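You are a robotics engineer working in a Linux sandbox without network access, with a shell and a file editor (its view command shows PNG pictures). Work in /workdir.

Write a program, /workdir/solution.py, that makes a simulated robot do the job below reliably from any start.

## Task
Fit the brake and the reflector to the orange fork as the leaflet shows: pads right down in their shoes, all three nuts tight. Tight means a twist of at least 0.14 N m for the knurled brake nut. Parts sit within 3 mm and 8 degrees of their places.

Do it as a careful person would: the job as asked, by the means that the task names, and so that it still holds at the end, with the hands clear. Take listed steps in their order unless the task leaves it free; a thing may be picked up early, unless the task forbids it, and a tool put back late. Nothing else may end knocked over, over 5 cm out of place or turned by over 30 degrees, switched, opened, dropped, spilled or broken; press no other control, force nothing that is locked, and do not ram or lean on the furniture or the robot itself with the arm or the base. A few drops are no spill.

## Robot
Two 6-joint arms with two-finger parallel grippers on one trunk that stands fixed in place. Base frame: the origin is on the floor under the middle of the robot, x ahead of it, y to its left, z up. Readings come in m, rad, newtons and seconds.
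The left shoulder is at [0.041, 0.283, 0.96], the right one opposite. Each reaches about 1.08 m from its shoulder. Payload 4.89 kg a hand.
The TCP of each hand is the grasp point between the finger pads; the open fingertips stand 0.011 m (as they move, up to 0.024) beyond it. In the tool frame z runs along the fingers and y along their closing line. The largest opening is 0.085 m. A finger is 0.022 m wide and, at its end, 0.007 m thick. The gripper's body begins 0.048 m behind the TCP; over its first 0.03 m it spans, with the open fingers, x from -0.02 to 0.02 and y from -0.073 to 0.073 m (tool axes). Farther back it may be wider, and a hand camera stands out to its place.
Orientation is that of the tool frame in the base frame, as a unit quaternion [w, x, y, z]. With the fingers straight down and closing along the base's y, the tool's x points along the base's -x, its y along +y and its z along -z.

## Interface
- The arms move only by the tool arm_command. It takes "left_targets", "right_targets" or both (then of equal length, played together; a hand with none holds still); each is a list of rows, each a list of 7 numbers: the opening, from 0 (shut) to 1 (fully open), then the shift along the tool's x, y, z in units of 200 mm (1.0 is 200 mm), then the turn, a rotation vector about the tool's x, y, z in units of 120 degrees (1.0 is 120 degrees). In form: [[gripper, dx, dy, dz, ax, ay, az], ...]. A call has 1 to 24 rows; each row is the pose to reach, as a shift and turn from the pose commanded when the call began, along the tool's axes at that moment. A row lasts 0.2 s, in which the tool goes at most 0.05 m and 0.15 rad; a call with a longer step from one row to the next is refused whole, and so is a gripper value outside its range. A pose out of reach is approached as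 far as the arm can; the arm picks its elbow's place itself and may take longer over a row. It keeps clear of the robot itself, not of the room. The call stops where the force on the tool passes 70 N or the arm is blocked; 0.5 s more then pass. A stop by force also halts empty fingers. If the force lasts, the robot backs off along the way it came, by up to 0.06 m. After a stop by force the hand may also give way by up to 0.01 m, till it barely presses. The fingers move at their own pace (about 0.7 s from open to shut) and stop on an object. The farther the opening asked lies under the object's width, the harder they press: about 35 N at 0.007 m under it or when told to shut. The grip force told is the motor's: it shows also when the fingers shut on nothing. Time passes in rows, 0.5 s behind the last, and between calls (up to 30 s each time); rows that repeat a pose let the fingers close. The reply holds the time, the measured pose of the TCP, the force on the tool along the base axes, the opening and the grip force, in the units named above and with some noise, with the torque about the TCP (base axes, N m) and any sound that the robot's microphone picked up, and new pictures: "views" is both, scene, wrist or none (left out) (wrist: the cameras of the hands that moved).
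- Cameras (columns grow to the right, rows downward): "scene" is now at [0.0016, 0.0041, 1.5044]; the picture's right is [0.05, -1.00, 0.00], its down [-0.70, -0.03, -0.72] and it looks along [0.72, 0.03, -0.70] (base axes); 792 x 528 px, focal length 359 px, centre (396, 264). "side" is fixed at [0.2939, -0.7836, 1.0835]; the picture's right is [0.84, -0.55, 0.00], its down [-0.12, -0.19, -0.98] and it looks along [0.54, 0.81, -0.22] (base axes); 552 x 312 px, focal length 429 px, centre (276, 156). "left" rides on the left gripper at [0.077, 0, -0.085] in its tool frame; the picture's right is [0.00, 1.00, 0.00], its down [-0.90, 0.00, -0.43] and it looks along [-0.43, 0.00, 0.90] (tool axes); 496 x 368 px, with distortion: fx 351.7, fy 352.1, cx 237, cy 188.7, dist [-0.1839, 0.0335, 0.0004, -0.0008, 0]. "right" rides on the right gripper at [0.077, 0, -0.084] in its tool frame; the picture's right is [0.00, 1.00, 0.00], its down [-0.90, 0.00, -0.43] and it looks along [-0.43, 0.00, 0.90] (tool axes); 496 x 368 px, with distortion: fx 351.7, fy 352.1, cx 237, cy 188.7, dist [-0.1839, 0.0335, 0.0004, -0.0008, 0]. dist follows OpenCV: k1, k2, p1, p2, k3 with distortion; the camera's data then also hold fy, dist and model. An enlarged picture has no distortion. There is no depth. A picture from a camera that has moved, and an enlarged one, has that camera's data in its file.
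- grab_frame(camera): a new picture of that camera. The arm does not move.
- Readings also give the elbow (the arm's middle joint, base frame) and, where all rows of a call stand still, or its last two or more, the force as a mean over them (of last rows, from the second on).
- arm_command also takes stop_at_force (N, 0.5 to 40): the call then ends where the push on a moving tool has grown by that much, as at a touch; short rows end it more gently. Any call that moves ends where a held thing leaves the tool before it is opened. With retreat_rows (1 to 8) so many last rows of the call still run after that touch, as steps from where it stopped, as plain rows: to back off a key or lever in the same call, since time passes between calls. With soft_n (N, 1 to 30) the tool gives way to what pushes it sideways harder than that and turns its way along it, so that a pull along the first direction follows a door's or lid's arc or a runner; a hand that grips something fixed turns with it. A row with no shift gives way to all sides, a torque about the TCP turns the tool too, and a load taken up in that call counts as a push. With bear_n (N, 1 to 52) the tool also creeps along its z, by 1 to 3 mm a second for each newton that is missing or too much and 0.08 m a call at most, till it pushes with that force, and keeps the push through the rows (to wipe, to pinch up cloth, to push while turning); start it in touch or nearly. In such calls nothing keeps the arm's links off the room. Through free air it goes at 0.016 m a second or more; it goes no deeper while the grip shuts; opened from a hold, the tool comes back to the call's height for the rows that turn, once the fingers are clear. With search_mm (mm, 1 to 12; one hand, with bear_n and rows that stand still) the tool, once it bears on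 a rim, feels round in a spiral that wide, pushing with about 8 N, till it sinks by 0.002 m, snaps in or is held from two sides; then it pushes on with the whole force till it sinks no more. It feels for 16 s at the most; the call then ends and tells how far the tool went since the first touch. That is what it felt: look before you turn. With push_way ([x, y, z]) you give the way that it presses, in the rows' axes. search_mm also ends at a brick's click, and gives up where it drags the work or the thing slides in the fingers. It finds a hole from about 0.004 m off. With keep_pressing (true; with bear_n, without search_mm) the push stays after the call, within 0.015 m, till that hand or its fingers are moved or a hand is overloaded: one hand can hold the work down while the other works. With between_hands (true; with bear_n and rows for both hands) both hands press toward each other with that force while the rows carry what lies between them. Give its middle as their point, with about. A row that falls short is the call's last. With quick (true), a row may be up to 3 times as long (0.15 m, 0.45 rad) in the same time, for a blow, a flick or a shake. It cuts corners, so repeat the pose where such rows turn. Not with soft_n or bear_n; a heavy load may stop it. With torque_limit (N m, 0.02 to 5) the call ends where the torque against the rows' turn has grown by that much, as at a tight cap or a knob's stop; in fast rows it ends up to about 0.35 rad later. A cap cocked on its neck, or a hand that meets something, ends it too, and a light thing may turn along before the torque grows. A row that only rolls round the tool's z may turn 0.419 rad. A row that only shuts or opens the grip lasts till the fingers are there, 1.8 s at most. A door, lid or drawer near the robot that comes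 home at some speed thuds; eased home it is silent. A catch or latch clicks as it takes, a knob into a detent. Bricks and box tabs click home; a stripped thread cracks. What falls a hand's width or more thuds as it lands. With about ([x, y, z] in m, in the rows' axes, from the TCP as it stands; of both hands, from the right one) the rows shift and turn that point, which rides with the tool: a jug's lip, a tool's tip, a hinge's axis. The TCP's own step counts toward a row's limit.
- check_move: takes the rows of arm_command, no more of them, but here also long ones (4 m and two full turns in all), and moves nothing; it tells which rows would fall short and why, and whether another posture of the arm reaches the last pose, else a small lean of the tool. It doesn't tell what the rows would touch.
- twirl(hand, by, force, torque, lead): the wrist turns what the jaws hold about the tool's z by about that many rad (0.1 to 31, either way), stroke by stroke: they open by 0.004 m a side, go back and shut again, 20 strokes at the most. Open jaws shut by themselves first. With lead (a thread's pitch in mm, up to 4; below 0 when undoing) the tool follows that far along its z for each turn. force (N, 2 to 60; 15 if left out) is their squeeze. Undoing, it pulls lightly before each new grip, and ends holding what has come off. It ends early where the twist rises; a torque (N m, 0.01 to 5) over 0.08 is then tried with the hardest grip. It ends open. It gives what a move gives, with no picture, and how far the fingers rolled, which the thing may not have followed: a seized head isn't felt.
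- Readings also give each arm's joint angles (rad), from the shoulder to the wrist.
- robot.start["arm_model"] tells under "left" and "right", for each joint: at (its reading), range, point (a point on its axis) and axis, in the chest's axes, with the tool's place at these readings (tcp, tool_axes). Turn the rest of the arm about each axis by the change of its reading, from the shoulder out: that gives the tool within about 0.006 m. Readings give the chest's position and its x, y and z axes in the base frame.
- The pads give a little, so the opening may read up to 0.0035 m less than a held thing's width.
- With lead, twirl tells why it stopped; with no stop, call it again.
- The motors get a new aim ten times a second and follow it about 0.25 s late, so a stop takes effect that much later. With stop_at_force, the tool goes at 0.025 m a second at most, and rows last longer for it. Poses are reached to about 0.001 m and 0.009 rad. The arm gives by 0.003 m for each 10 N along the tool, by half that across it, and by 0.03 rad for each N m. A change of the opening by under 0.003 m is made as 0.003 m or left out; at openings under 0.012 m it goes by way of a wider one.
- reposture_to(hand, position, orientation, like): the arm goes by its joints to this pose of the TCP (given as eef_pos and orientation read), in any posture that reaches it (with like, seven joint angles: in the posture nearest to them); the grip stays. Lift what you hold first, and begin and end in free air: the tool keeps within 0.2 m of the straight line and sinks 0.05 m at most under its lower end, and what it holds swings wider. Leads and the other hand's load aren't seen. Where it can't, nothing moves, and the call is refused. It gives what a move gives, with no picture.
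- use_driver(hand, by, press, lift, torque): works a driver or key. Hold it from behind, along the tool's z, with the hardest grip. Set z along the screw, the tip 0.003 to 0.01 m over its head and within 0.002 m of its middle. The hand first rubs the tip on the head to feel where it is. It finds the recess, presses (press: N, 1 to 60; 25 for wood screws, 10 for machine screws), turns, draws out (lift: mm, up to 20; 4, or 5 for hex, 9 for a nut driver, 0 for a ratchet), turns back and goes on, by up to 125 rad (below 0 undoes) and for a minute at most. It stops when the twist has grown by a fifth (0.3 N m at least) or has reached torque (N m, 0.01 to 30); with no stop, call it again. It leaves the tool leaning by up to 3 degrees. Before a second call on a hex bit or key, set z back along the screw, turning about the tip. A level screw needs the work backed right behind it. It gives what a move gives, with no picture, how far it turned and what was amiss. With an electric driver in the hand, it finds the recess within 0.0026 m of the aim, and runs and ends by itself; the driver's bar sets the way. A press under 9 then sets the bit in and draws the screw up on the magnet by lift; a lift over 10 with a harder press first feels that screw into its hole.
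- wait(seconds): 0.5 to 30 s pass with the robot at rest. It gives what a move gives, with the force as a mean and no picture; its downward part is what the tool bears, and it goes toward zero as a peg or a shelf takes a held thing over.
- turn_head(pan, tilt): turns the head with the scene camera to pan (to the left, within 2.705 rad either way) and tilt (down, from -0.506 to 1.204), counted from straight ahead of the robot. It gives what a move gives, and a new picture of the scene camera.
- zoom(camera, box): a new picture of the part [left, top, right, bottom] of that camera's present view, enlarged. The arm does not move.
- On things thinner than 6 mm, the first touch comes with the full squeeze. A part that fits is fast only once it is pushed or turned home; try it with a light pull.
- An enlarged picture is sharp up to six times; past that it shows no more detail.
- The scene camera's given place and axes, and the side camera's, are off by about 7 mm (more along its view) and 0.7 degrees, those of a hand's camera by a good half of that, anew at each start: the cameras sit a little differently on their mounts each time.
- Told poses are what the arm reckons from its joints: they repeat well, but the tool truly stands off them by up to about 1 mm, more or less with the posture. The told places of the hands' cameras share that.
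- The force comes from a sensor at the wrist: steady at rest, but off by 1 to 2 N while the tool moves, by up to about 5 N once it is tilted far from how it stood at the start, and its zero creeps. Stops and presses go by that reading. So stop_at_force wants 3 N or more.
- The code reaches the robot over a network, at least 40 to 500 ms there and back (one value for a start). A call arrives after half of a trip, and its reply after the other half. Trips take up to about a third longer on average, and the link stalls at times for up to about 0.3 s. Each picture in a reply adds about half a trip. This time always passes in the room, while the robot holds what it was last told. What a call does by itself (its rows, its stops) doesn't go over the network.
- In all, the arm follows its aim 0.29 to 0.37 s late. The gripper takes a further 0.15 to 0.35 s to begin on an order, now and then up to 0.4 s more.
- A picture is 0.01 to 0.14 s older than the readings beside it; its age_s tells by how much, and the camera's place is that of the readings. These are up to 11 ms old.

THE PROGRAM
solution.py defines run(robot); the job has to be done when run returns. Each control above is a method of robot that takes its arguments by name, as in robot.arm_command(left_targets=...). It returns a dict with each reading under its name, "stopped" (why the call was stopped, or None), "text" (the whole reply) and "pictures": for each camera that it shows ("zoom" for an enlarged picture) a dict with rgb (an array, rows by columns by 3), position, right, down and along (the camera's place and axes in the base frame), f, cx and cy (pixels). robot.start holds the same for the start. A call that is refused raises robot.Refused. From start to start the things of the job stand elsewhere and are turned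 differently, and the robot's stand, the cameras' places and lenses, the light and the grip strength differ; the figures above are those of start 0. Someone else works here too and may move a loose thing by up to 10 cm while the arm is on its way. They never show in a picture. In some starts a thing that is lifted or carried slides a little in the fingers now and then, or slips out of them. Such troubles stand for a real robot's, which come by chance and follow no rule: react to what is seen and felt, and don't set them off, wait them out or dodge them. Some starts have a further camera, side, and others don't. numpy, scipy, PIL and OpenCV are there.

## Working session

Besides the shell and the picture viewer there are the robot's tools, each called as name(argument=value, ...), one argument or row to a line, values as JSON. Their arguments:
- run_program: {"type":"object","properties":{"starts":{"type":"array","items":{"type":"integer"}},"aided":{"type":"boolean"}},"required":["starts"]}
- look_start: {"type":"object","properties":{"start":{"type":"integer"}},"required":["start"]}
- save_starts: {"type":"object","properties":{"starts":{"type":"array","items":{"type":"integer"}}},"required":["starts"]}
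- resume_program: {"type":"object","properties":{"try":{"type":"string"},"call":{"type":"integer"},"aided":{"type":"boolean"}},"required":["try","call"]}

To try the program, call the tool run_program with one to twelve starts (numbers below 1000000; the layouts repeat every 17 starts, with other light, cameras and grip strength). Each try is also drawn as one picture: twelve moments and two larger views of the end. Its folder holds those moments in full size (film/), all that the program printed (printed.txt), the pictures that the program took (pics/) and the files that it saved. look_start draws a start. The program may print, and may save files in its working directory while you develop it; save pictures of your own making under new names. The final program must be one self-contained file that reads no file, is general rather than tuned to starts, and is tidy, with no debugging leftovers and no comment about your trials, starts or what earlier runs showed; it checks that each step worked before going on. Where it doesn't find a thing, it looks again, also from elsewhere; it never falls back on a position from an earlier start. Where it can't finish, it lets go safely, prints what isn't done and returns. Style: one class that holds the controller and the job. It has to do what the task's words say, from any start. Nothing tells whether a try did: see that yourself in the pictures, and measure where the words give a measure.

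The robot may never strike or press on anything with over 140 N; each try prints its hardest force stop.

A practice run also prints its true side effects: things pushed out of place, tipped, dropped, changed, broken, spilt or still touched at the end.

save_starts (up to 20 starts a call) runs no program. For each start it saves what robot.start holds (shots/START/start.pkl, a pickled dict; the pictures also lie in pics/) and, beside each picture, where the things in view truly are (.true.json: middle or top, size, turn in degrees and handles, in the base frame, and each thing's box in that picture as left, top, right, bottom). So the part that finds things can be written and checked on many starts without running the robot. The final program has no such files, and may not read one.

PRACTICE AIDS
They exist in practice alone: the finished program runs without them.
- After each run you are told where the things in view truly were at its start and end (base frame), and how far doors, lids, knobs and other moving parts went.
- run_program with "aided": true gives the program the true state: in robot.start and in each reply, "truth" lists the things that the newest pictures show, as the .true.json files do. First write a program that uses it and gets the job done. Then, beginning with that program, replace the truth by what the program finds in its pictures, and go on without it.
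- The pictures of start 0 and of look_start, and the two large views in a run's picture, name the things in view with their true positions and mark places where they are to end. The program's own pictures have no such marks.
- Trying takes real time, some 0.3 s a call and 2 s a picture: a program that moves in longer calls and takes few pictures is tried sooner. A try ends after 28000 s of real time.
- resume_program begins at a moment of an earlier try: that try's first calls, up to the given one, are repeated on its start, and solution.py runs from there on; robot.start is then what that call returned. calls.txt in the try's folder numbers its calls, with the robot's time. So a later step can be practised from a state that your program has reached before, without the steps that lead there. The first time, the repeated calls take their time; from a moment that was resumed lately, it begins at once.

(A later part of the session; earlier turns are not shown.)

View /workdir/runs/002_start0/pics/002_zoom.png

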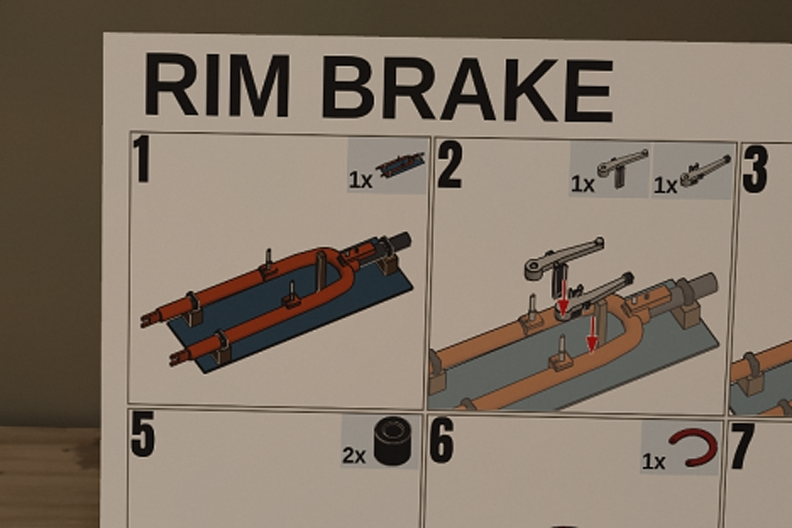

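View /workdir/runs/002_start0/pics/003_zoom.png

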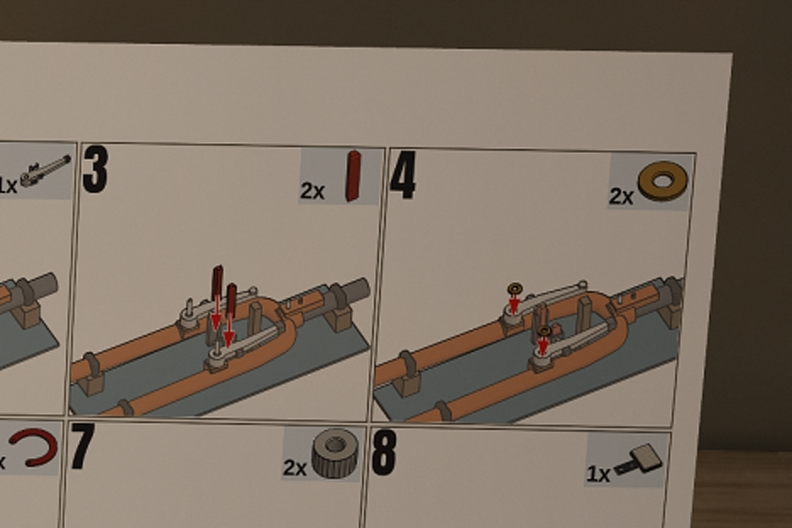

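```bash
cd /workdir; python3 -c "
import json,pickle,glob
for s in range(17):
    T={}
    for f in glob.glob(f'shots/{s}/pics/*.true.json'):
        for x in json.load(open(f))['things']:
            T[(x['name'],tuple(x['centre']))]=x
    st=pickle.load(open(f'shots/{s}/start.pkl','rb'))
    b=[x for x in T.values() if x['name']=='brake booster'][0]
    print('---',s, list(st['pictures']), 'booster',b['centre'],b['yaw'], len(T))
    for x in T.values():
        if 'arm' in x['name'] or 'jig' in x['name'] or x['name'] not in ('brake pad','boss washer','booster sleeve','brake booster','white reflector','knurled brake nut'): print('  ',x['name'],x['centre'],[round(x['centre'][i]-b['centre'][i],3) for i in range(2)],x['yaw'],x['tilt'],x['foot_top_z'], [k for k in x if k not in('name','centre','size','yaw','tilt','foot_top_z','box')])
"
python3 -c "
from PIL import Image
W=Image.new('RGB',(4*480,5*260))
for s in range(17):
    im=Image.open(f'/workdir/shots/{s}/pics/000_scene.png').resize((480,320)).crop((0,30,480,290))
    W.paste(im,((s%4)*480,(s//4)*260))
W.save('/tmp/all.png')
"
```

```text
--- 0 ['scene', 'right', 'left', 'side'] booster [0.885, 0.309, 0.753] -90.0 13
   cradle brake arm [0.73, 0.344, 0.743] [-0.155, 0.035] 16.0 55 [0.703, 0.783] []
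   clamp brake arm [0.689, -0.214, 0.745] [-0.196, -0.523] -92.0 54 [0.711, 0.78] []
--- 1 ['scene', 'right', 'left', 'side'] booster [0.885, 0.409, 0.753] -90.0 13
   cradle brake arm [0.704, 0.345, 0.743] [-0.181, -0.064] 90.0 55 [0.703, 0.783] []
   clamp brake arm [0.773, -0.31, 0.745] [-0.112, -0.719] 65.0 54 [0.711, 0.78] []
--- 2 ['scene', 'right', 'left', 'side'] booster [0.935, 0.459, 0.753] -90.0 13
   cradle brake arm [0.792, 0.508, 0.743] [-0.143, 0.049] 44.0 55 [0.702, 0.783] []
   clamp brake arm [0.712, -0.169, 0.742] [-0.223, -0.628] 48.0 63 [0.71, 0.773] []
--- 3 ['scene', 'right', 'left', 'side'] booster [0.935, 0.409, 0.753] -90.0 15
   cradle brake arm [0.804, 0.413, 0.743] [-0.131, 0.004] 159.0 55 [0.703, 0.783] []
   clamp brake arm [0.715, -0.052, 0.741] [-0.22, -0.461] -99.0 44 [0.704, 0.779] []
   brake board [0.86, 0.065, 0.759] [-0.075, -0.344] -90.0 0 [0.73, 0.789] []
   fork jig [0.935, 0.062, 0.793] [0.0, -0.347] -90.0 0 [0.739, 0.848] []
--- 4 ['scene', 'right', 'left', 'side'] booster [0.935, 0.459, 0.753] -90.0 14
   cradle brake arm [0.727, 0.475, 0.741] [-0.208, 0.016] -132.0 57 [0.695, 0.787] []
   clamp brake arm [0.805, -0.233, 0.745] [-0.13, -0.692] 22.0 54 [0.711, 0.78] []
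   brake board [0.86, 0.115, 0.759] [-0.075, -0.344] -90.0 0 [0.73, 0.789] []
--- 5 ['scene', 'right', 'left', 'side'] booster [0.935, 0.359, 0.753] -90.0 13
   cradle brake arm [0.76, 0.319, 0.743] [-0.175, -0.04] 78.0 55 [0.703, 0.783] []
   clamp brake arm [0.861, -0.406, 0.738] [-0.074, -0.765] 100.0 52 [0.705, 0.771] []
--- 6 ['scene', 'right', 'left', 'side'] booster [0.935, 0.409, 0.753] -90.0 13
   cradle brake arm [0.797, 0.383, 0.767] [-0.138, -0.026] -147.0 7 [0.739, 0.796] []
   clamp brake arm [0.81, -0.311, 0.745] [-0.125, -0.72] 36.0 54 [0.711, 0.78] []
--- 7 ['scene', 'right', 'left', 'side'] booster [0.885, 0.409, 0.753] -90.0 13
   cradle brake arm [0.737, 0.343, 0.77] [-0.148, -0.066] 122.0 4 [0.743, 0.798] []
   clamp brake arm [0.761, -0.267, 0.77] [-0.124, -0.676] -13.0 11 [0.738, 0.802] []
--- 8 ['scene', 'right', 'left', 'side'] booster [0.935, 0.359, 0.753] -90.0 15
   cradle brake arm [0.727, 0.366, 0.743] [-0.208, 0.007] 96.0 55 [0.703, 0.783] []
   clamp brake arm [0.717, -0.136, 0.741] [-0.218, -0.495] -92.0 44 [0.704, 0.779] []
   brake board [0.86, 0.015, 0.759] [-0.075, -0.344] -90.0 0 [0.73, 0.789] []
   fork jig [0.935, 0.012, 0.793] [0.0, -0.347] -90.0 0 [0.739, 0.848] []
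--- 9 ['scene', 'right', 'left', 'side'] booster [0.935, 0.359, 0.753] -90.0 13
   cradle brake arm [0.722, 0.312, 0.743] [-0.213, -0.047] -12.0 55 [0.703, 0.783] []
   clamp brake arm [0.72, -0.15, 0.741] [-0.215, -0.509] -66.0 44 [0.704, 0.779] []
--- 10 ['scene', 'right', 'left', 'side'] booster [0.885, 0.459, 0.753] -90.0 13
   cradle brake arm [0.787, 0.385, 0.743] [-0.098, -0.074] 90.0 55 [0.703, 0.783] []
   clamp brake arm [0.699, -0.204, 0.745] [-0.186, -0.663] -104.0 54 [0.711, 0.78] []
--- 11 ['scene', 'right', 'left', 'side'] booster [0.985, 0.359, 0.753] -90.0 12
   cradle brake arm [0.826, 0.404, 0.743] [-0.159, 0.045] 179.0 55 [0.703, 0.783] []
   clamp brake arm [0.745, -0.298, 0.741] [-0.24, -0.657] -128.0 44 [0.704, 0.779] []
--- 12 ['scene', 'right', 'left', 'side'] booster [0.935, 0.359, 0.753] -90.0 13
   cradle brake arm [0.785, 0.35, 0.764] [-0.15, -0.009] 91.0 8 [0.734, 0.795] []
   clamp brake arm [0.803, -0.301, 0.772] [-0.132, -0.66] -128.0 2 [0.742, 0.802] []
--- 13 ['scene', 'right', 'left', 'side'] booster [0.885, 0.409, 0.753] -90.0 15
   cradle brake arm [0.725, 0.383, 0.743] [-0.16, -0.026] 39.0 55 [0.703, 0.783] []
   clamp brake arm [0.677, -0.261, 0.745] [-0.208, -0.67] 145.0 54 [0.711, 0.78] []
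   brake board [0.81, 0.065, 0.759] [-0.075, -0.344] -90.0 0 [0.73, 0.789] []
   fork jig [0.885, 0.062, 0.793] [0.0, -0.347] -90.0 0 [0.739, 0.848] []
--- 14 ['scene', 'right', 'left', 'side'] booster [0.885, 0.409, 0.753] -90.0 15
   cradle brake arm [0.74, 0.346, 0.769] [-0.145, -0.063] 45.0 15 [0.739, 0.799] []
   clamp brake arm [0.716, -0.28, 0.757] [-0.169, -0.689] 12.0 46 [0.709, 0.806] []
   brake board [0.81, 0.065, 0.759] [-0.075, -0.344] -90.0 0 [0.73, 0.789] []
   fork jig [0.885, 0.062, 0.793] [0.0, -0.347] -90.0 0 [0.739, 0.848] []
--- 15 ['scene', 'right', 'left', 'side'] booster [0.935, 0.459, 0.753] -90.0 13
   cradle brake arm [0.734, 0.479, 0.743] [-0.201, 0.02] 132.0 55 [0.703, 0.783] []
   clamp brake arm [0.713, -0.181, 0.74] [-0.222, -0.64] 81.0 64 [0.71, 0.771] []
--- 16 ['scene', 'right', 'left', 'side'] booster [0.935, 0.509, 0.753] -90.0 13
   cradle brake arm [0.755, 0.436, 0.743] [-0.18, -0.073] 68.0 55 [0.703, 0.783] []
   clamp brake arm [0.791, -0.239, 0.742] [-0.144, -0.748] 124.0 62 [0.709, 0.776] []
```

View /tmp/all.png

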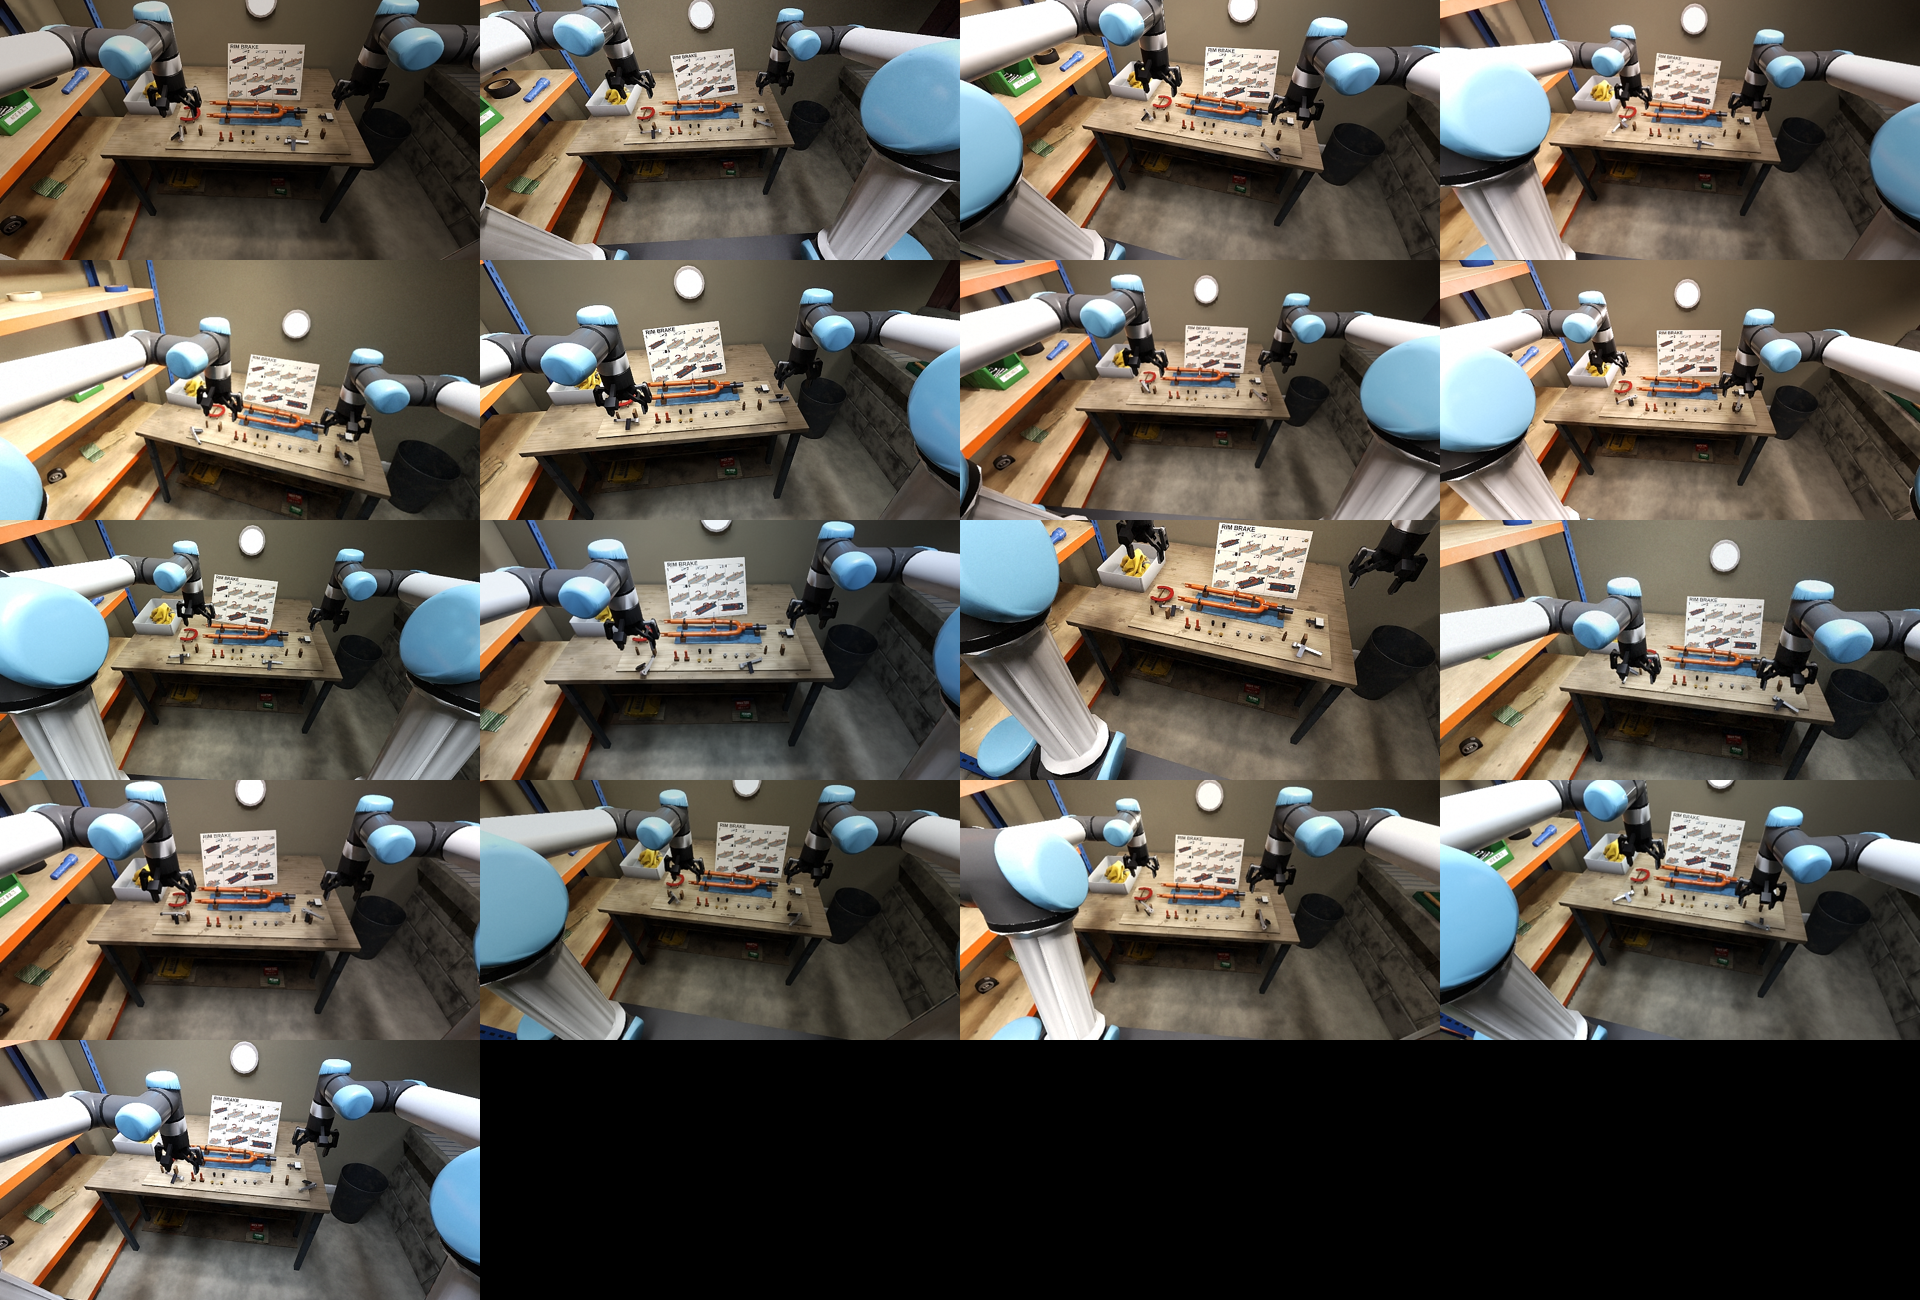

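```bash
cd /workdir; python3 -c "
import json,pickle,glob,numpy as np
for s in (0,3,11):
    st=pickle.load(open(f'shots/{s}/start.pkl','rb'))
    m=st['arm_model']['right']
    print(s,m['point'],m['tcp'])
    print({k:(v if k!='rgb' else v.shape) for k,v in st['pictures']['right'].items()})
    print({k:(v if k!='rgb' else v.shape) for k,v in st['pictures']['scene'].items()})
st=pickle.load(open(f'shots/0/start.pkl','rb'))
c=json.load(open('runs/002_start0/pics/007_zoom.json')); print(c)
def ray(c,u,v):
    return np.array(c['along'])+np.array(c['right'])*(u-c['cx'])/c['f']+np.array(c['down'])*(v-c['cy'])/c['f']
for n,(u,v,z) in dict(far=(105,32,.848),near=(107,113,.848),refl=(316,114,.82),nut=(186,355,.761),wash=(72,392,.753)).items():
    d=ray(c,u,v);p=np.array(c['position']);print(n,p+d*(z-p[2])/d[2])
"

```

```text
0 [[0.06, -0.42, 0.0], [0.0692, -0.2823, 0.0], [0.0692, -0.2823, 0.0], [0.0802, -0.4143, 0.4245], [0.4637, -0.4399, 0.3473], [0.4721, -0.3132, 0.3473], [0.572, -0.3198, 0.2474]] [0.5721, -0.3197, 0.1053]
{'position': array([ 0.4953, -0.3195,  1.1494]), 'right': array([-1.e-03,  1.e+00,  9.e-04]), 'down': array([9.023e-01, 5.000e-04, 4.310e-01]), 'along': array([ 0.431 ,  0.0012, -0.9023]), 'f': 351.7, 'cx': 237.0, 'cy': 188.7, 'fy': 352.1, 'dist': array([-0.1839,  0.0335,  0.0004, -0.0008,  0.    ]), 'model': 'radial', 'age_s': 0.031, 'rgb': (368, 496, 3)}
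{'position': array([0.0016, 0.0041, 1.5044]), 'right': array([ 0.0458, -0.999 ,  0.    ]), 'down': array([-0.6972, -0.032 , -0.7161]), 'along': array([ 0.7154,  0.0328, -0.698 ]), 'f': 358.7, 'cx': 396.0, 'cy': 264.0, 'age_s': 0.036, 'rgb': (528, 792, 3)}
3 [[0.06, -0.42, 0.0], [0.0374, -0.2839, 0.0], [0.0374, -0.2839, 0.0], [0.1625, -0.3959, 0.4118], [0.5377, -0.3335, 0.317], [0.5169, -0.2083, 0.317], [0.6156, -0.1919, 0.217]] [0.6156, -0.1919, 0.075]
{'position': array([ 0.5387, -0.1916,  1.1196]), 'right': array([0.0012, 1.    , 0.0011]), 'down': array([ 0.9024, -0.0015,  0.4308]), 'along': array([ 4.308e-01,  5.000e-04, -9.024e-01]), 'f': 351.7, 'cx': 237.0, 'cy': 188.7, 'fy': 352.1, 'dist': array([-0.1839,  0.0335,  0.0004, -0.0008,  0.    ]), 'model': 'radial', 'age_s': 0.048, 'rgb': (368, 496, 3)}
{'position': array([0.0027, 0.0088, 1.507 ]), 'right': array([ 0.0989, -0.9951,  0.    ]), 'down': array([-0.6738, -0.067 , -0.7359]), 'along': array([ 0.7323,  0.0728, -0.6771]), 'f': 323.7, 'cx': 396.0, 'cy': 264.0, 'age_s': 0.025, 'rgb': (528, 792, 3)}
11 [[0.06, -0.42, 0.0], [0.0315, -0.285, 0.0], [0.0315, -0.285, 0.0], [0.0868, -0.4072, 0.424], [0.4581, -0.3288, 0.3258], [0.4319, -0.2045, 0.3258], [0.5296, -0.1839, 0.2257]] [0.5295, -0.1838, 0.0836]
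{'position': array([ 0.4527, -0.1836,  1.1283]), 'right': array([ 2.6e-03,  1.0e+00, -1.0e-04]), 'down': array([ 0.9031, -0.0022,  0.4295]), 'along': array([ 0.4295, -0.0013, -0.9031]), 'f': 351.7, 'cx': 237.0, 'cy': 188.7, 'fy': 352.1, 'dist': array([-0.1839,  0.0335,  0.0004, -0.0008,  0.    ]), 'model': 'radial', 'age_s': 0.025, 'rgb': (368, 496, 3)}
{'position': array([0.0073, 0.016 , 1.5189]), 'right': array([ 0.1685, -0.9857,  0.    ]), 'down': array([-0.568 , -0.0971, -0.8173]), 'along': array([ 0.8056,  0.1377, -0.5763]), 'f': 388.5, 'cx': 396.0, 'cy': 264.0, 'age_s': 0.037, 'rgb': (528, 792, 3)}
{'position': [0.0017, 0.0041, 1.5044], 'right': [0.0458, -0.999, 0.0], 'down': [-0.6972, -0.032, -0.7161], 'along': [0.7154, 0.0328, -0.698], 'f': 1721.6, 'cx': -31.2, 'cy': 307.2, 'age_s': 0.052}
far [ 0.93587846 -0.0421528   0.848     ]
near [ 0.85005671 -0.04246338  0.848     ]
refl [ 0.89136161 -0.1788239   0.82      ]
nut [ 0.72846719 -0.09336972  0.761     ]
wash [ 0.7024083  -0.02526903  0.753     ]
```

```bash
mkdir -p /workdir/dev; cd /workdir/dev; cat > kin.py <<'E'
import numpy as np, pickle
from scipy.spatial.transform import Rotation as Rot
def unit(v): v=np.asarray(v,float); return v/np.linalg.norm(v)
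def rot(v): return Rot.from_rotvec(v).as_matrix()
def fk(m,q,chest=(0,0,.96)):
    R=np.eye(3);t=np.zeros(3);pts=[]
    for i in range(7):
        a=np.array(m['axis'][i],float);p=np.array(m['point'][i],float)
        pts.append(R@p+t+chest)
        if not a.any(): continue
        Ri=rot(unit(a)*(q[i]-m['at'][i])); t=t+R@(p-Ri@p);R=R@Ri
    return R@np.array(m['tcp'])+t+chest, R@np.array(m['tool_axes']).T, pts
def ik(hand,p,R):
    """analytic; returns q (7), margin (m of slack in reach)"""
    s=1 if hand=='right' else -1
    M=np.diag([1,s,1.])
    p=M@p-np.array([.06,-.42,.96]); t=M@R[:,2]; x=M@R[:,0]
    w=p-.242*t
    r=np.hypot(w[0],w[1])
    q1=np.arctan2(w[1],w[0])-np.arcsin(min(1,.134/r))
    er=np.array([np.cos(q1),np.sin(q1),0]);el=np.array([-np.sin(q1),np.cos(q1),0])
    u=np.cross(t,el); n=np.linalg.norm(u); u=u/n
    q5=np.arctan2(n,t@el)
    c=w-.1*u
    a,b=c@er,c[2]; d=np.hypot(a,b)
    q3=np.arccos(np.clip((d*d-.425**2-.392**2)/(2*.425*.392),-1,1))
    q2=np.arctan2(a,b)-np.arctan2(.392*np.sin(q3),.425+.392*np.cos(q3))
    phi=np.arctan2(-u[2],u@er)
    q4=q2+q3-phi
    q6=np.arctan2(-np.cross(u,t)@x*-1,-u@x)
    return np.array([q1,q2,0,q3,q4,q5,q6]), .817-d
def frame(tilt,az,flip=True):
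    """tool leaning by tilt toward azimuth az, closing line level; camera on top if flip"""
    h=np.array([np.cos(az),np.sin(az),0]);z=h*np.sin(tilt)+np.array([0,0,-np.cos(tilt)])
    x=h*np.cos(tilt)+np.array([0,0,np.sin(tilt)])
    if not flip: x=-x
    return np.column_stack([x,np.cross(z,x),z])
if __name__=='__main__':
    st=pickle.load(open('../shots/0/start.pkl','rb'))
    rng=np.random.default_rng(0)
    for h in('left','right'):
        m=st['arm_model'][h]
        for k in range(4):
            q=np.array(m['at'])+rng.uniform(-.7,.7,7)*[1,1,0,1,1,1,2]
            p,R,_=fk(m,q); print(h,np.round(q,3),np.round(ik(h,p,R)[0],3))
E
python3 kin.py
```

```text
left [ 0.329 -0.335  0.     1.104  2.205  2.146  0.438] [ 0.329 -0.334  0.     1.104  2.205  2.146  0.438]
left [ 0.458  0.049  0.     2.223  1.07   2.069 -1.167] [ 0.458  0.048  0.     2.223  1.07   2.069 -1.167]
left [ 0.459 -0.466  0.     1.839  1.486  1.46  -1.182] [ 0.459 -0.466  0.     1.839  1.486  1.46  -1.181]
left [-0.389  0.227  0.     1.942  1.604  2.265  1.485] [-0.389  0.227  0.     1.942  1.604  2.265  1.485]
right [0.193 0.257 0.    1.567 1.259 1.881 0.004] [0.193 0.257 0.    1.567 1.26  1.88  0.004]
right [-0.332  0.027  0.     2.33   1.571  1.671 -0.566] [-0.332  0.027  0.     2.331  1.571  1.671 -0.566]
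right [ 0.066 -0.18   0.     2.269  1.388  1.743 -1.232] [ 0.065 -0.181  0.     2.269  1.388  1.743 -1.232]
right [ 0.399  0.449  0.     2.25   1.152  1.341 -1.047] [ 0.399  0.448  0.     2.25   1.152  1.341 -1.047]
```

```bash
cd /workdir/dev; cat > t1.py <<'E'
from kin import *
for name,p,h in [('s0 far',(.927,-.035,.84),'right'),('s11 far',(1.027,.015,.84),'left'),('s11 far',(1.027,.015,.84),'right'),('s5 far',(.977,.015,.84),'left')]:
    print(name,h,'(margin mm / q6)')
    s=1 if h=='right' else -1
    azs=range(-30,121,15)
    print('tilt',*['%11d'%(s*a) for a in azs])
    for t in (0,15,25,35,45,55,65):
        row=[]
        for a in azs:
            q,m=ik(h,np.array(p),frame(np.radians(t),np.radians(s*a)))
            row.append('%5.0f/%5.2f'%(m*1000,q[6]))
        print('%4d'%t,*row)
E
python3 t1.py
```

```text
s0 far right (margin mm / q6)
tilt         -30         -15           0          15          30          45          60          75          90         105         120
   0   -31/-2.34   -31/-2.60   -31/-2.87   -31/-3.13   -31/ 2.89   -31/ 2.63   -31/ 2.37   -31/ 2.11   -31/ 1.85   -31/ 1.59   -31/ 1.32
  15     6/-2.31    19/-2.58    27/-2.86    32/-3.13    33/ 2.89    29/ 2.61    21/ 2.34     9/ 2.06    -6/ 1.79   -22/ 1.52   -40/ 1.25
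  25    28/-2.31    47/-2.59    60/-2.86    68/-3.13    70/ 2.89    64/ 2.62    52/ 2.34    33/ 2.05     9/ 1.76   -18/ 1.47   -47/ 1.19
  35    44/-2.32    69/-2.61    87/-2.87    98/-3.13   100/ 2.90    93/ 2.64    78/ 2.35    54/ 2.05    22/ 1.73   -16/ 1.41   -56/ 1.11
  45    55/-2.37    83/-2.65   106/-2.90   119/-3.13   122/ 2.92   114/ 2.68    97/ 2.40    70/ 2.07    33/ 1.70   -15/ 1.33   -67/ 1.01
  55    57/-2.44    88/-2.72   114/-2.94   130/-3.13   134/ 2.96   125/ 2.74   107/ 2.47    80/ 2.12    40/ 1.68   -17/ 1.24   -81/ 0.88
  65    49/-2.57    83/-2.81   112/-2.99   130/-3.13   134/ 3.00   124/ 2.83   104/ 2.59    80/ 2.22    44/ 1.66   -23/ 1.08   -99/ 0.70
s11 far left (margin mm / q6)
tilt          30          15           0         -15         -30         -45         -60         -75         -90        -105        -120
   0  -131/-2.35  -131/-2.61  -131/-2.87  -131/-3.13  -131/ 2.89  -131/ 2.62  -131/ 2.36  -131/ 2.10  -131/ 1.84  -131/ 1.58  -131/ 1.32
  15   -92/-2.32   -81/-2.59   -72/-2.87   -68/-3.13   -68/ 2.88   -72/ 2.61   -80/ 2.34   -92/ 2.06  -107/ 1.79  -123/ 1.52  -141/ 1.25
  25   -71/-2.32   -52/-2.60   -39/-2.87   -32/-3.13   -31/ 2.88   -37/ 2.62   -50/ 2.34   -69/ 2.05   -92/ 1.76  -120/ 1.47  -149/ 1.19
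  35   -54/-2.34   -30/-2.63   -12/-2.89    -2/-3.14    -1/ 2.90    -9/ 2.64   -25/ 2.36   -49/ 2.05   -80/ 1.73  -118/ 1.42  -158/ 1.12
  45   -42/-2.39   -15/-2.67     6/-2.91    19/-3.14    21/ 2.92    12/ 2.68    -6/ 2.40   -33/ 2.08   -70/ 1.71  -117/ 1.35  -169/ 1.02
  55   -40/-2.47    -9/-2.73    16/-2.95    30/-3.14    32/ 2.96    23/ 2.75     3/ 2.48   -24/ 2.13   -63/ 1.70  -119/ 1.26  -183/ 0.89
  65   -47/-2.59   -14/-2.83    14/-2.99    31/-3.14    33/ 3.00    22/ 2.83     0/ 2.60   -25/ 2.25   -60/ 1.70  -125/ 1.11  -201/ 0.72
s11 far right (margin mm / q6)
tilt         -30         -15           0          15          30          45          60          75          90         105         120
   0  -143/-2.32  -143/-2.58  -143/-2.85  -143/-3.11  -143/ 2.91  -143/ 2.65  -143/ 2.39  -143/ 2.13  -143/ 1.87  -143/ 1.61  -143/ 1.34
  15  -106/-2.29   -94/-2.57   -85/-2.84   -80/-3.11   -80/ 2.91   -83/ 2.64   -91/ 2.37  -102/ 2.09  -117/ 1.82  -133/ 1.54  -151/ 1.28
  25   -85/-2.29   -66/-2.57   -52/-2.84   -44/-3.11   -43/ 2.91   -48/ 2.64   -60/ 2.37   -78/ 2.08  -102/ 1.79  -129/ 1.50  -158/ 1.22
  35   -68/-2.32   -44/-2.60   -26/-2.86   -15/-3.11   -13/ 2.93   -20/ 2.67   -35/ 2.39   -58/ 2.09   -89/ 1.77  -126/ 1.45  -166/ 1.15
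  45   -57/-2.36   -29/-2.64    -7/-2.89     6/-3.11     9/ 2.95     1/ 2.71   -16/ 2.44   -42/ 2.12   -78/ 1.76  -124/ 1.39  -176/ 1.06
  55   -55/-2.44   -24/-2.71     2/-2.93    17/-3.12    21/ 2.98    12/ 2.77    -7/ 2.51   -33/ 2.18   -71/ 1.75  -125/ 1.30  -188/ 0.93
  65   -62/-2.57   -29/-2.81     0/-2.98    18/-3.12    22/ 3.02    11/ 2.85    -9/ 2.64   -34/ 2.30   -67/ 1.77  -129/ 1.17  -205/ 0.76
s5 far left (margin mm / q6)
tilt          30          15           0         -15         -30         -45         -60         -75         -90        -105        -120
   0   -85/-2.34   -85/-2.60   -85/-2.86   -85/-3.12   -85/ 2.90   -85/ 2.64   -85/ 2.38   -85/ 2.11   -85/ 1.85   -85/ 1.59   -85/ 1.33
  15   -47/-2.31   -35/-2.58   -27/-2.85   -22/-3.12   -22/ 2.89   -25/ 2.62   -33/ 2.35   -45/ 2.07   -59/ 1.80   -76/ 1.53   -94/ 1.26
  25   -26/-2.31    -7/-2.58     6/-2.86    14/-3.12    15/ 2.90    10/ 2.63    -3/ 2.35   -21/ 2.06   -45/ 1.77   -72/ 1.48  -101/ 1.20
  35   -10/-2.32    15/-2.61    33/-2.87    44/-3.12    46/ 2.91    39/ 2.65    23/ 2.37    -0/ 2.06   -32/ 1.74   -69/ 1.42  -110/ 1.12
  45     1/-2.37    30/-2.65    51/-2.90    65/-3.12    67/ 2.93    60/ 2.69    42/ 2.41    15/ 2.09   -21/ 1.72   -68/ 1.36  -120/ 1.03
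  55     4/-2.45    35/-2.72    60/-2.94    76/-3.13    79/ 2.97    70/ 2.75    52/ 2.49    25/ 2.14   -14/ 1.71   -70/ 1.26  -133/ 0.90
  65    -4/-2.57    29/-2.81    58/-2.98    76/-3.13    80/ 3.01    69/ 2.84    49/ 2.61    24/ 2.25   -10/ 1.70   -75/ 1.12  -151/ 0.72
```

```bash
cd /workdir/dev; cat > lib.py <<'E'
import sys; sys.path.insert(0,'/workdir/dev')
import numpy as np, pickle, cv2
from scipy.spatial.transform import Rotation as Rot
from kin import *
rad=np.radians
CAM_P=np.array([.077,0,-.085]); CAM_A=unit([-.43,0,.903])
class Bot:
    def __init__(s,robot):
        s.r=robot; s.last=robot.start; s.open={h:min(1,robot.start[h+'_finger_gap']/.085) for h in('left','right')}; s.shots=[]
    def pose(s,h):
        w,x,y,z=s.last[h+'_orientation']
        return np.array(s.last[h+'_eef_pos']),Rot.from_quat([x,y,z,w]).as_matrix()
    def q(s,h): return np.array(s.last[h+'_joint angles'])
    def rows(s,h,poses,g=None):
        p0,R0=s.pose(h); g=s.open[h] if g is None else g
        return [[float(g),*map(float,R0.T@(p-p0)/.2),*map(float,Rot.from_matrix(R0.T@R).as_rotvec()/rad(120))] for p,R in poses]
    def cmd(s,h,poses,g=None,**k):
        s.last=s.r.arm_command(**{h+'_targets':s.rows(h,poses,g)},**k)
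        if g is not None: s.open[h]=g
        if s.last['stopped']: print('STOP',s.last['stopped'])
        return s.last
    def line(s,h,p,R=None,step=.04,turn=.13,g=None,**k):
        p0,R0=s.pose(h); R=R0 if R is None else R; p=np.array(p,float)
        w=Rot.from_matrix(R0.T@R).as_rotvec()
        n=int(max(1,np.ceil(np.linalg.norm(p-p0)/step),np.ceil(np.linalg.norm(w)/turn)))
        P=[(p0+(p-p0)*i/n,R0@rot(w*i/n)) for i in range(1,n+1)]
        for i in range(0,n,20):
            r=s.cmd(h,P[i:i+20],g,**k)
            if r['stopped']: break
        return r
    def goto(s,h,p,R,**k):
        """joint-wise sensible move: straight line in position, wrist joints interpolated"""
        p0,R0=s.pose(h); q0=s.q(h); q1,m=ik(h,np.array(p,float),R)
        assert m>0 and abs(q1[6])<3.04,(m,q1)
        M=s.r.start['arm_model'][h] if 'arm_model' in s.r.start else pickle.load(open('/workdir/shots/0/start.pkl','rb'))['arm_model'][h]
        n=1
        while True:
            P=[(p0,R0)]+[fk(M,q0+(q1-q0)*i/n)[:2] for i in range(1,n)]+[(np.array(p,float),R)]
            if all(np.linalg.norm(a[0]-b[0])<.043 and Rot.from_matrix(a[1].T@b[1]).magnitude()<.135 for a,b in zip(P,P[1:])): break
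            n+=1
        P=P[1:]
        for i in range(0,n,18):
            r=s.cmd(h,P[i:i+18],**k)
            if r['stopped']: break
        return r
    def grip(s,h,w):
        return s.cmd(h,[s.pose(h)],g=min(1,w/.085))
    def view_pose(s,target,dist,tilt,az,flip=True):
        R=frame(rad(tilt),rad(az),flip)
        return np.array(target)-R@(CAM_P+CAM_A*dist),R
    def snap(s,h,box=None,tag=''):
        r=s.r.grab_frame(camera=h) if box is None else s.r.zoom(camera=h,box=[float(b) for b in box])
        pic=dict(r['pictures'][h if box is None else 'zoom']); pic['hand']=h; pic['tag']=tag
        if h in('left','right'): pic['tcp'],pic['R']=s.pose(h)
        s.shots.append(pic); return pic
    def zoom_at(s,h,target,half,tag=''):
        p,R=s.pose(h); c=R.T@(np.array(target)-p)-CAM_P
        dn=np.cross(CAM_A,[0,1,0]); z=c@CAM_A; x,y=c[1]/z,c@dn/z
        r2=x*x+y*y;k=1-.1839*r2+.0335*r2*r2
        u,v=237+351.7*x*k,188.7+352*y*k; w=max(41.4,351.7*half/z); hh=w*368/496
        u=np.clip(u,w,496-w);v=np.clip(v,hh,368-hh)
        return s.snap(h,[u-w,v-hh,u+w,v+hh],tag)
    def save(s,name='shots.pkl'): pickle.dump(s.shots,open(name,'wb'))
    def show(s,h,tag=''):
        l=s.last; print(tag,l['time_s'],l[h+'_eef_pos'],'F',l[h+'_wrist_force'],'T',l[h+'_torque'],'gap',l[h+'_finger_gap'],l[h+'_grasp_force'],l['stopped'])
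E
cd ..; cat > solution.py <<'E'
import sys; sys.path.insert(0,'/workdir/dev')
from lib import *
def run(robot):
    b=Bot(robot)
    for p in [(.927,-.035,.86),(.843,-.035,.86)]:
        print(robot.check_move(right_targets=b.rows('right',[(np.array(p),b.pose('right')[1])]))['text'])
    h='right'
    b.goto(h,(.62,-.25,1.0),frame(rad(20),rad(45))); b.show(h)
    for tgt,views in [((.885,-.035,.82),[(.22,40,40),(.2,65,40),(.2,45,90)]),((.885,-.19,.81),[(.2,35,35)]),((.885,-.393,.755),[(.2,30,30)]),((.689,-.214,.75),[(.2,25,45),(.2,10,110),(.2,55,45)])]:
        for d,t,a in views:
            p,R=b.view_pose(tgt,d,t,a)
            try: b.goto(h,p,R)
            except AssertionError as e: print('skip',e); continue
            b.show(h); print(np.round(p,4))
            b.snap(h); b.zoom_at(h,tgt,.065)
    b.save()
E
```

```text
(no output)
```

run_program(
  starts=[0],
  aided=true,
)

```text
start 0: the program ran to its end; ended at 33 s after 27 calls; force stops 0; side effects: none; picture: runs/003_start0/film.png
truly, at the start (base frame, m): cradle brake arm middle [0.73, 0.344, 0.743], turned 16.0 degrees; clamp brake arm middle [0.689, -0.214, 0.745], turned -92.0 degrees; brake pad middle [0.71, 0.13, 0.769], turned -90.0 degrees; boss washer middle [0.7, 0.03, 0.752], turned -90.0 degrees; booster sleeve middle [0.755, 0.03, 0.757], turned -90.0 degrees; brake pad middle [0.71, 0.085, 0.769], turned -90.0 degrees; boss washer middle [0.7, -0.018, 0.752], turned -90.0 degrees; booster sleeve middle [0.755, -0.018, 0.757], turned -90.0 degrees; brake booster middle [0.885, 0.309, 0.753], turned -90.0 degrees; white reflector middle [0.885, -0.393, 0.754], turned -90.0 degrees; knurled brake nut middle [0.725, -0.085, 0.756], turned -90.0 degrees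; knurled brake nut middle [0.725, -0.135, 0.756], turned -90.0 degrees; knurled brake nut middle [0.726, -0.185, 0.756], turned -83.0 degrees
truly, at the end (base frame, m): cradle brake arm middle [0.73, 0.344, 0.743], turned 16.0 degrees; clamp brake arm middle [0.689, -0.214, 0.745], turned -92.0 degrees; brake pad middle [0.71, 0.13, 0.769], turned -90.0 degrees; boss washer middle [0.7, 0.03, 0.752], turned -90.0 degrees; booster sleeve middle [0.755, 0.03, 0.757], turned -90.0 degrees; brake pad middle [0.71, 0.085, 0.769], turned -90.0 degrees; boss washer middle [0.7, -0.018, 0.752], turned -90.0 degrees; booster sleeve middle [0.755, -0.018, 0.757], turned -90.0 degrees; brake booster middle [0.885, 0.309, 0.753], turned -90.0 degrees; white reflector middle [0.885, -0.393, 0.754], turned -90.0 degrees; knurled brake nut middle [0.725, -0.085, 0.756], turned -90.0 degrees; knurled brake nut middle [0.725, -0.135, 0.756], turned -90.0 degrees; knurled brake nut middle [0.726, -0.185, 0.756], turned -83.0 degrees; brake board middle [0.81, -0.035, 0.759], turned -90.0 degrees; fork jig middle [0.885, -0.038, 0.793], turned -90.0 degrees
right hand would fall short: row 1 (row 1: joint 3 at its end (1 is at the shoulder); short by 0.039 m and 0.0 rad; no clear posture reaches the last pose from here; it does with the tool turned by [0.367, -0.367, 0.0] rad about the base axes)
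every row is in reach
 5.1 [0.6198, -0.2505, 0.9999] F [-0.1, -0.6, -1.3] T [0.12, -0.09, 0.02] gap 0.0852 0.0 None
 7.7 [0.839, -0.0722, 0.9186] F [0.4, -1.2, -1.9] T [0.25, -0.13, 0.11] gap 0.0852 0.1 None
[ 0.8394 -0.0733  0.9183]
 10.4 [0.8214, -0.0881, 0.8692] F [0.8, -2.7, -2.6] T [0.4, -0.22, 0.35] gap 0.0852 0.1 None
[ 0.8216 -0.0882  0.8685]
 14.1 [0.8854, -0.0962, 0.8935] F [-1.4, -1.7, -3.6] T [0.48, -0.12, -0.14] gap 0.0852 0.0 None
[ 0.885  -0.0962  0.8939]
 17.8 [0.8466, -0.2177, 0.8937] F [0.6, -0.5, -2.1] T [0.17, -0.09, 0.06] gap 0.0852 0.1 None
[ 0.8461 -0.2172  0.8934]
 20.7 [0.8511, -0.4127, 0.8425] F [0.3, -0.6, -1.6] T [0.15, -0.1, 0.04] gap 0.0852 0.1 None
[ 0.8504 -0.413   0.8423]
 23.9 [0.6658, -0.2367, 0.839] F [0.2, -0.3, -2.2] T [0.15, -0.08, 0.02] gap 0.0852 0.1 None
[ 0.6662 -0.2368  0.8404]
 27.7 [0.6916, -0.2211, 0.8466] F [-0.4, -0.1, -1.9] T [0.05, -0.05, -0.02] gap 0.0852 0.0 None
[ 0.6916 -0.2213  0.8457]
 32.0 [0.637, -0.2657, 0.8126] F [0.1, -1.9, -2.8] T [0.38, -0.25, 0.16] gap 0.0852 0.0 None
[ 0.6373 -0.2657  0.8122]
```

```bash
cd /workdir; cat > dev/mont.py <<'E'
import sys,glob
from PIL import Image,ImageDraw
def mont(files,out='/tmp/m.png',cols=3,scale=1):
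    ims=[Image.open(f).convert('RGB') if isinstance(f,str) else Image.fromarray(f) for f in files]
    w=int(max(i.width for i in ims)*scale);h=int(max(i.height for i in ims)*scale)
    cols=min(cols,len(ims))
    W=Image.new('RGB',(w*cols,h*((len(ims)+cols-1)//cols)))
    for k,im in enumerate(ims):
        im=im.resize((int(im.width*scale),int(im.height*scale)),Image.LANCZOS)
        ImageDraw.Draw(im).text((3,3),files[k].split('/')[-1][:-4] if isinstance(files[k],str) else str(k),fill=(0,255,0))
        W.paste(im,((k%cols)*w,(k//cols)*h))
    W.save(out)
if __name__=='__main__':
    mont(sys.argv[3:],cols=int(sys.argv[1]),scale=float(sys.argv[2]))
E
ls runs/003_start0/pics/*.png; python3 dev/mont.py 4 1 $(ls runs/003_start0/pics/*.png | tail -n +5)
```

```text
runs/003_start0/pics/000_left.png
runs/003_start0/pics/000_right.png
runs/003_start0/pics/000_scene.png
runs/003_start0/pics/000_side.png
runs/003_start0/pics/006_right.png
runs/003_start0/pics/007_zoom.png
runs/003_start0/pics/010_right.png
runs/003_start0/pics/011_zoom.png
runs/003_start0/pics/013_right.png
runs/003_start0/pics/014_zoom.png
runs/003_start0/pics/017_right.png
runs/003_start0/pics/018_zoom.png
runs/003_start0/pics/020_right.png
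runs/003_start0/pics/021_zoom.png
runs/003_start0/pics/024_right.png
runs/003_start0/pics/025_zoom.png
runs/003_start0/pics/027_right.png
runs/003_start0/pics/028_zoom.png
runs/003_start0/pics/031_right.png
runs/003_start0/pics/032_zoom.png
```

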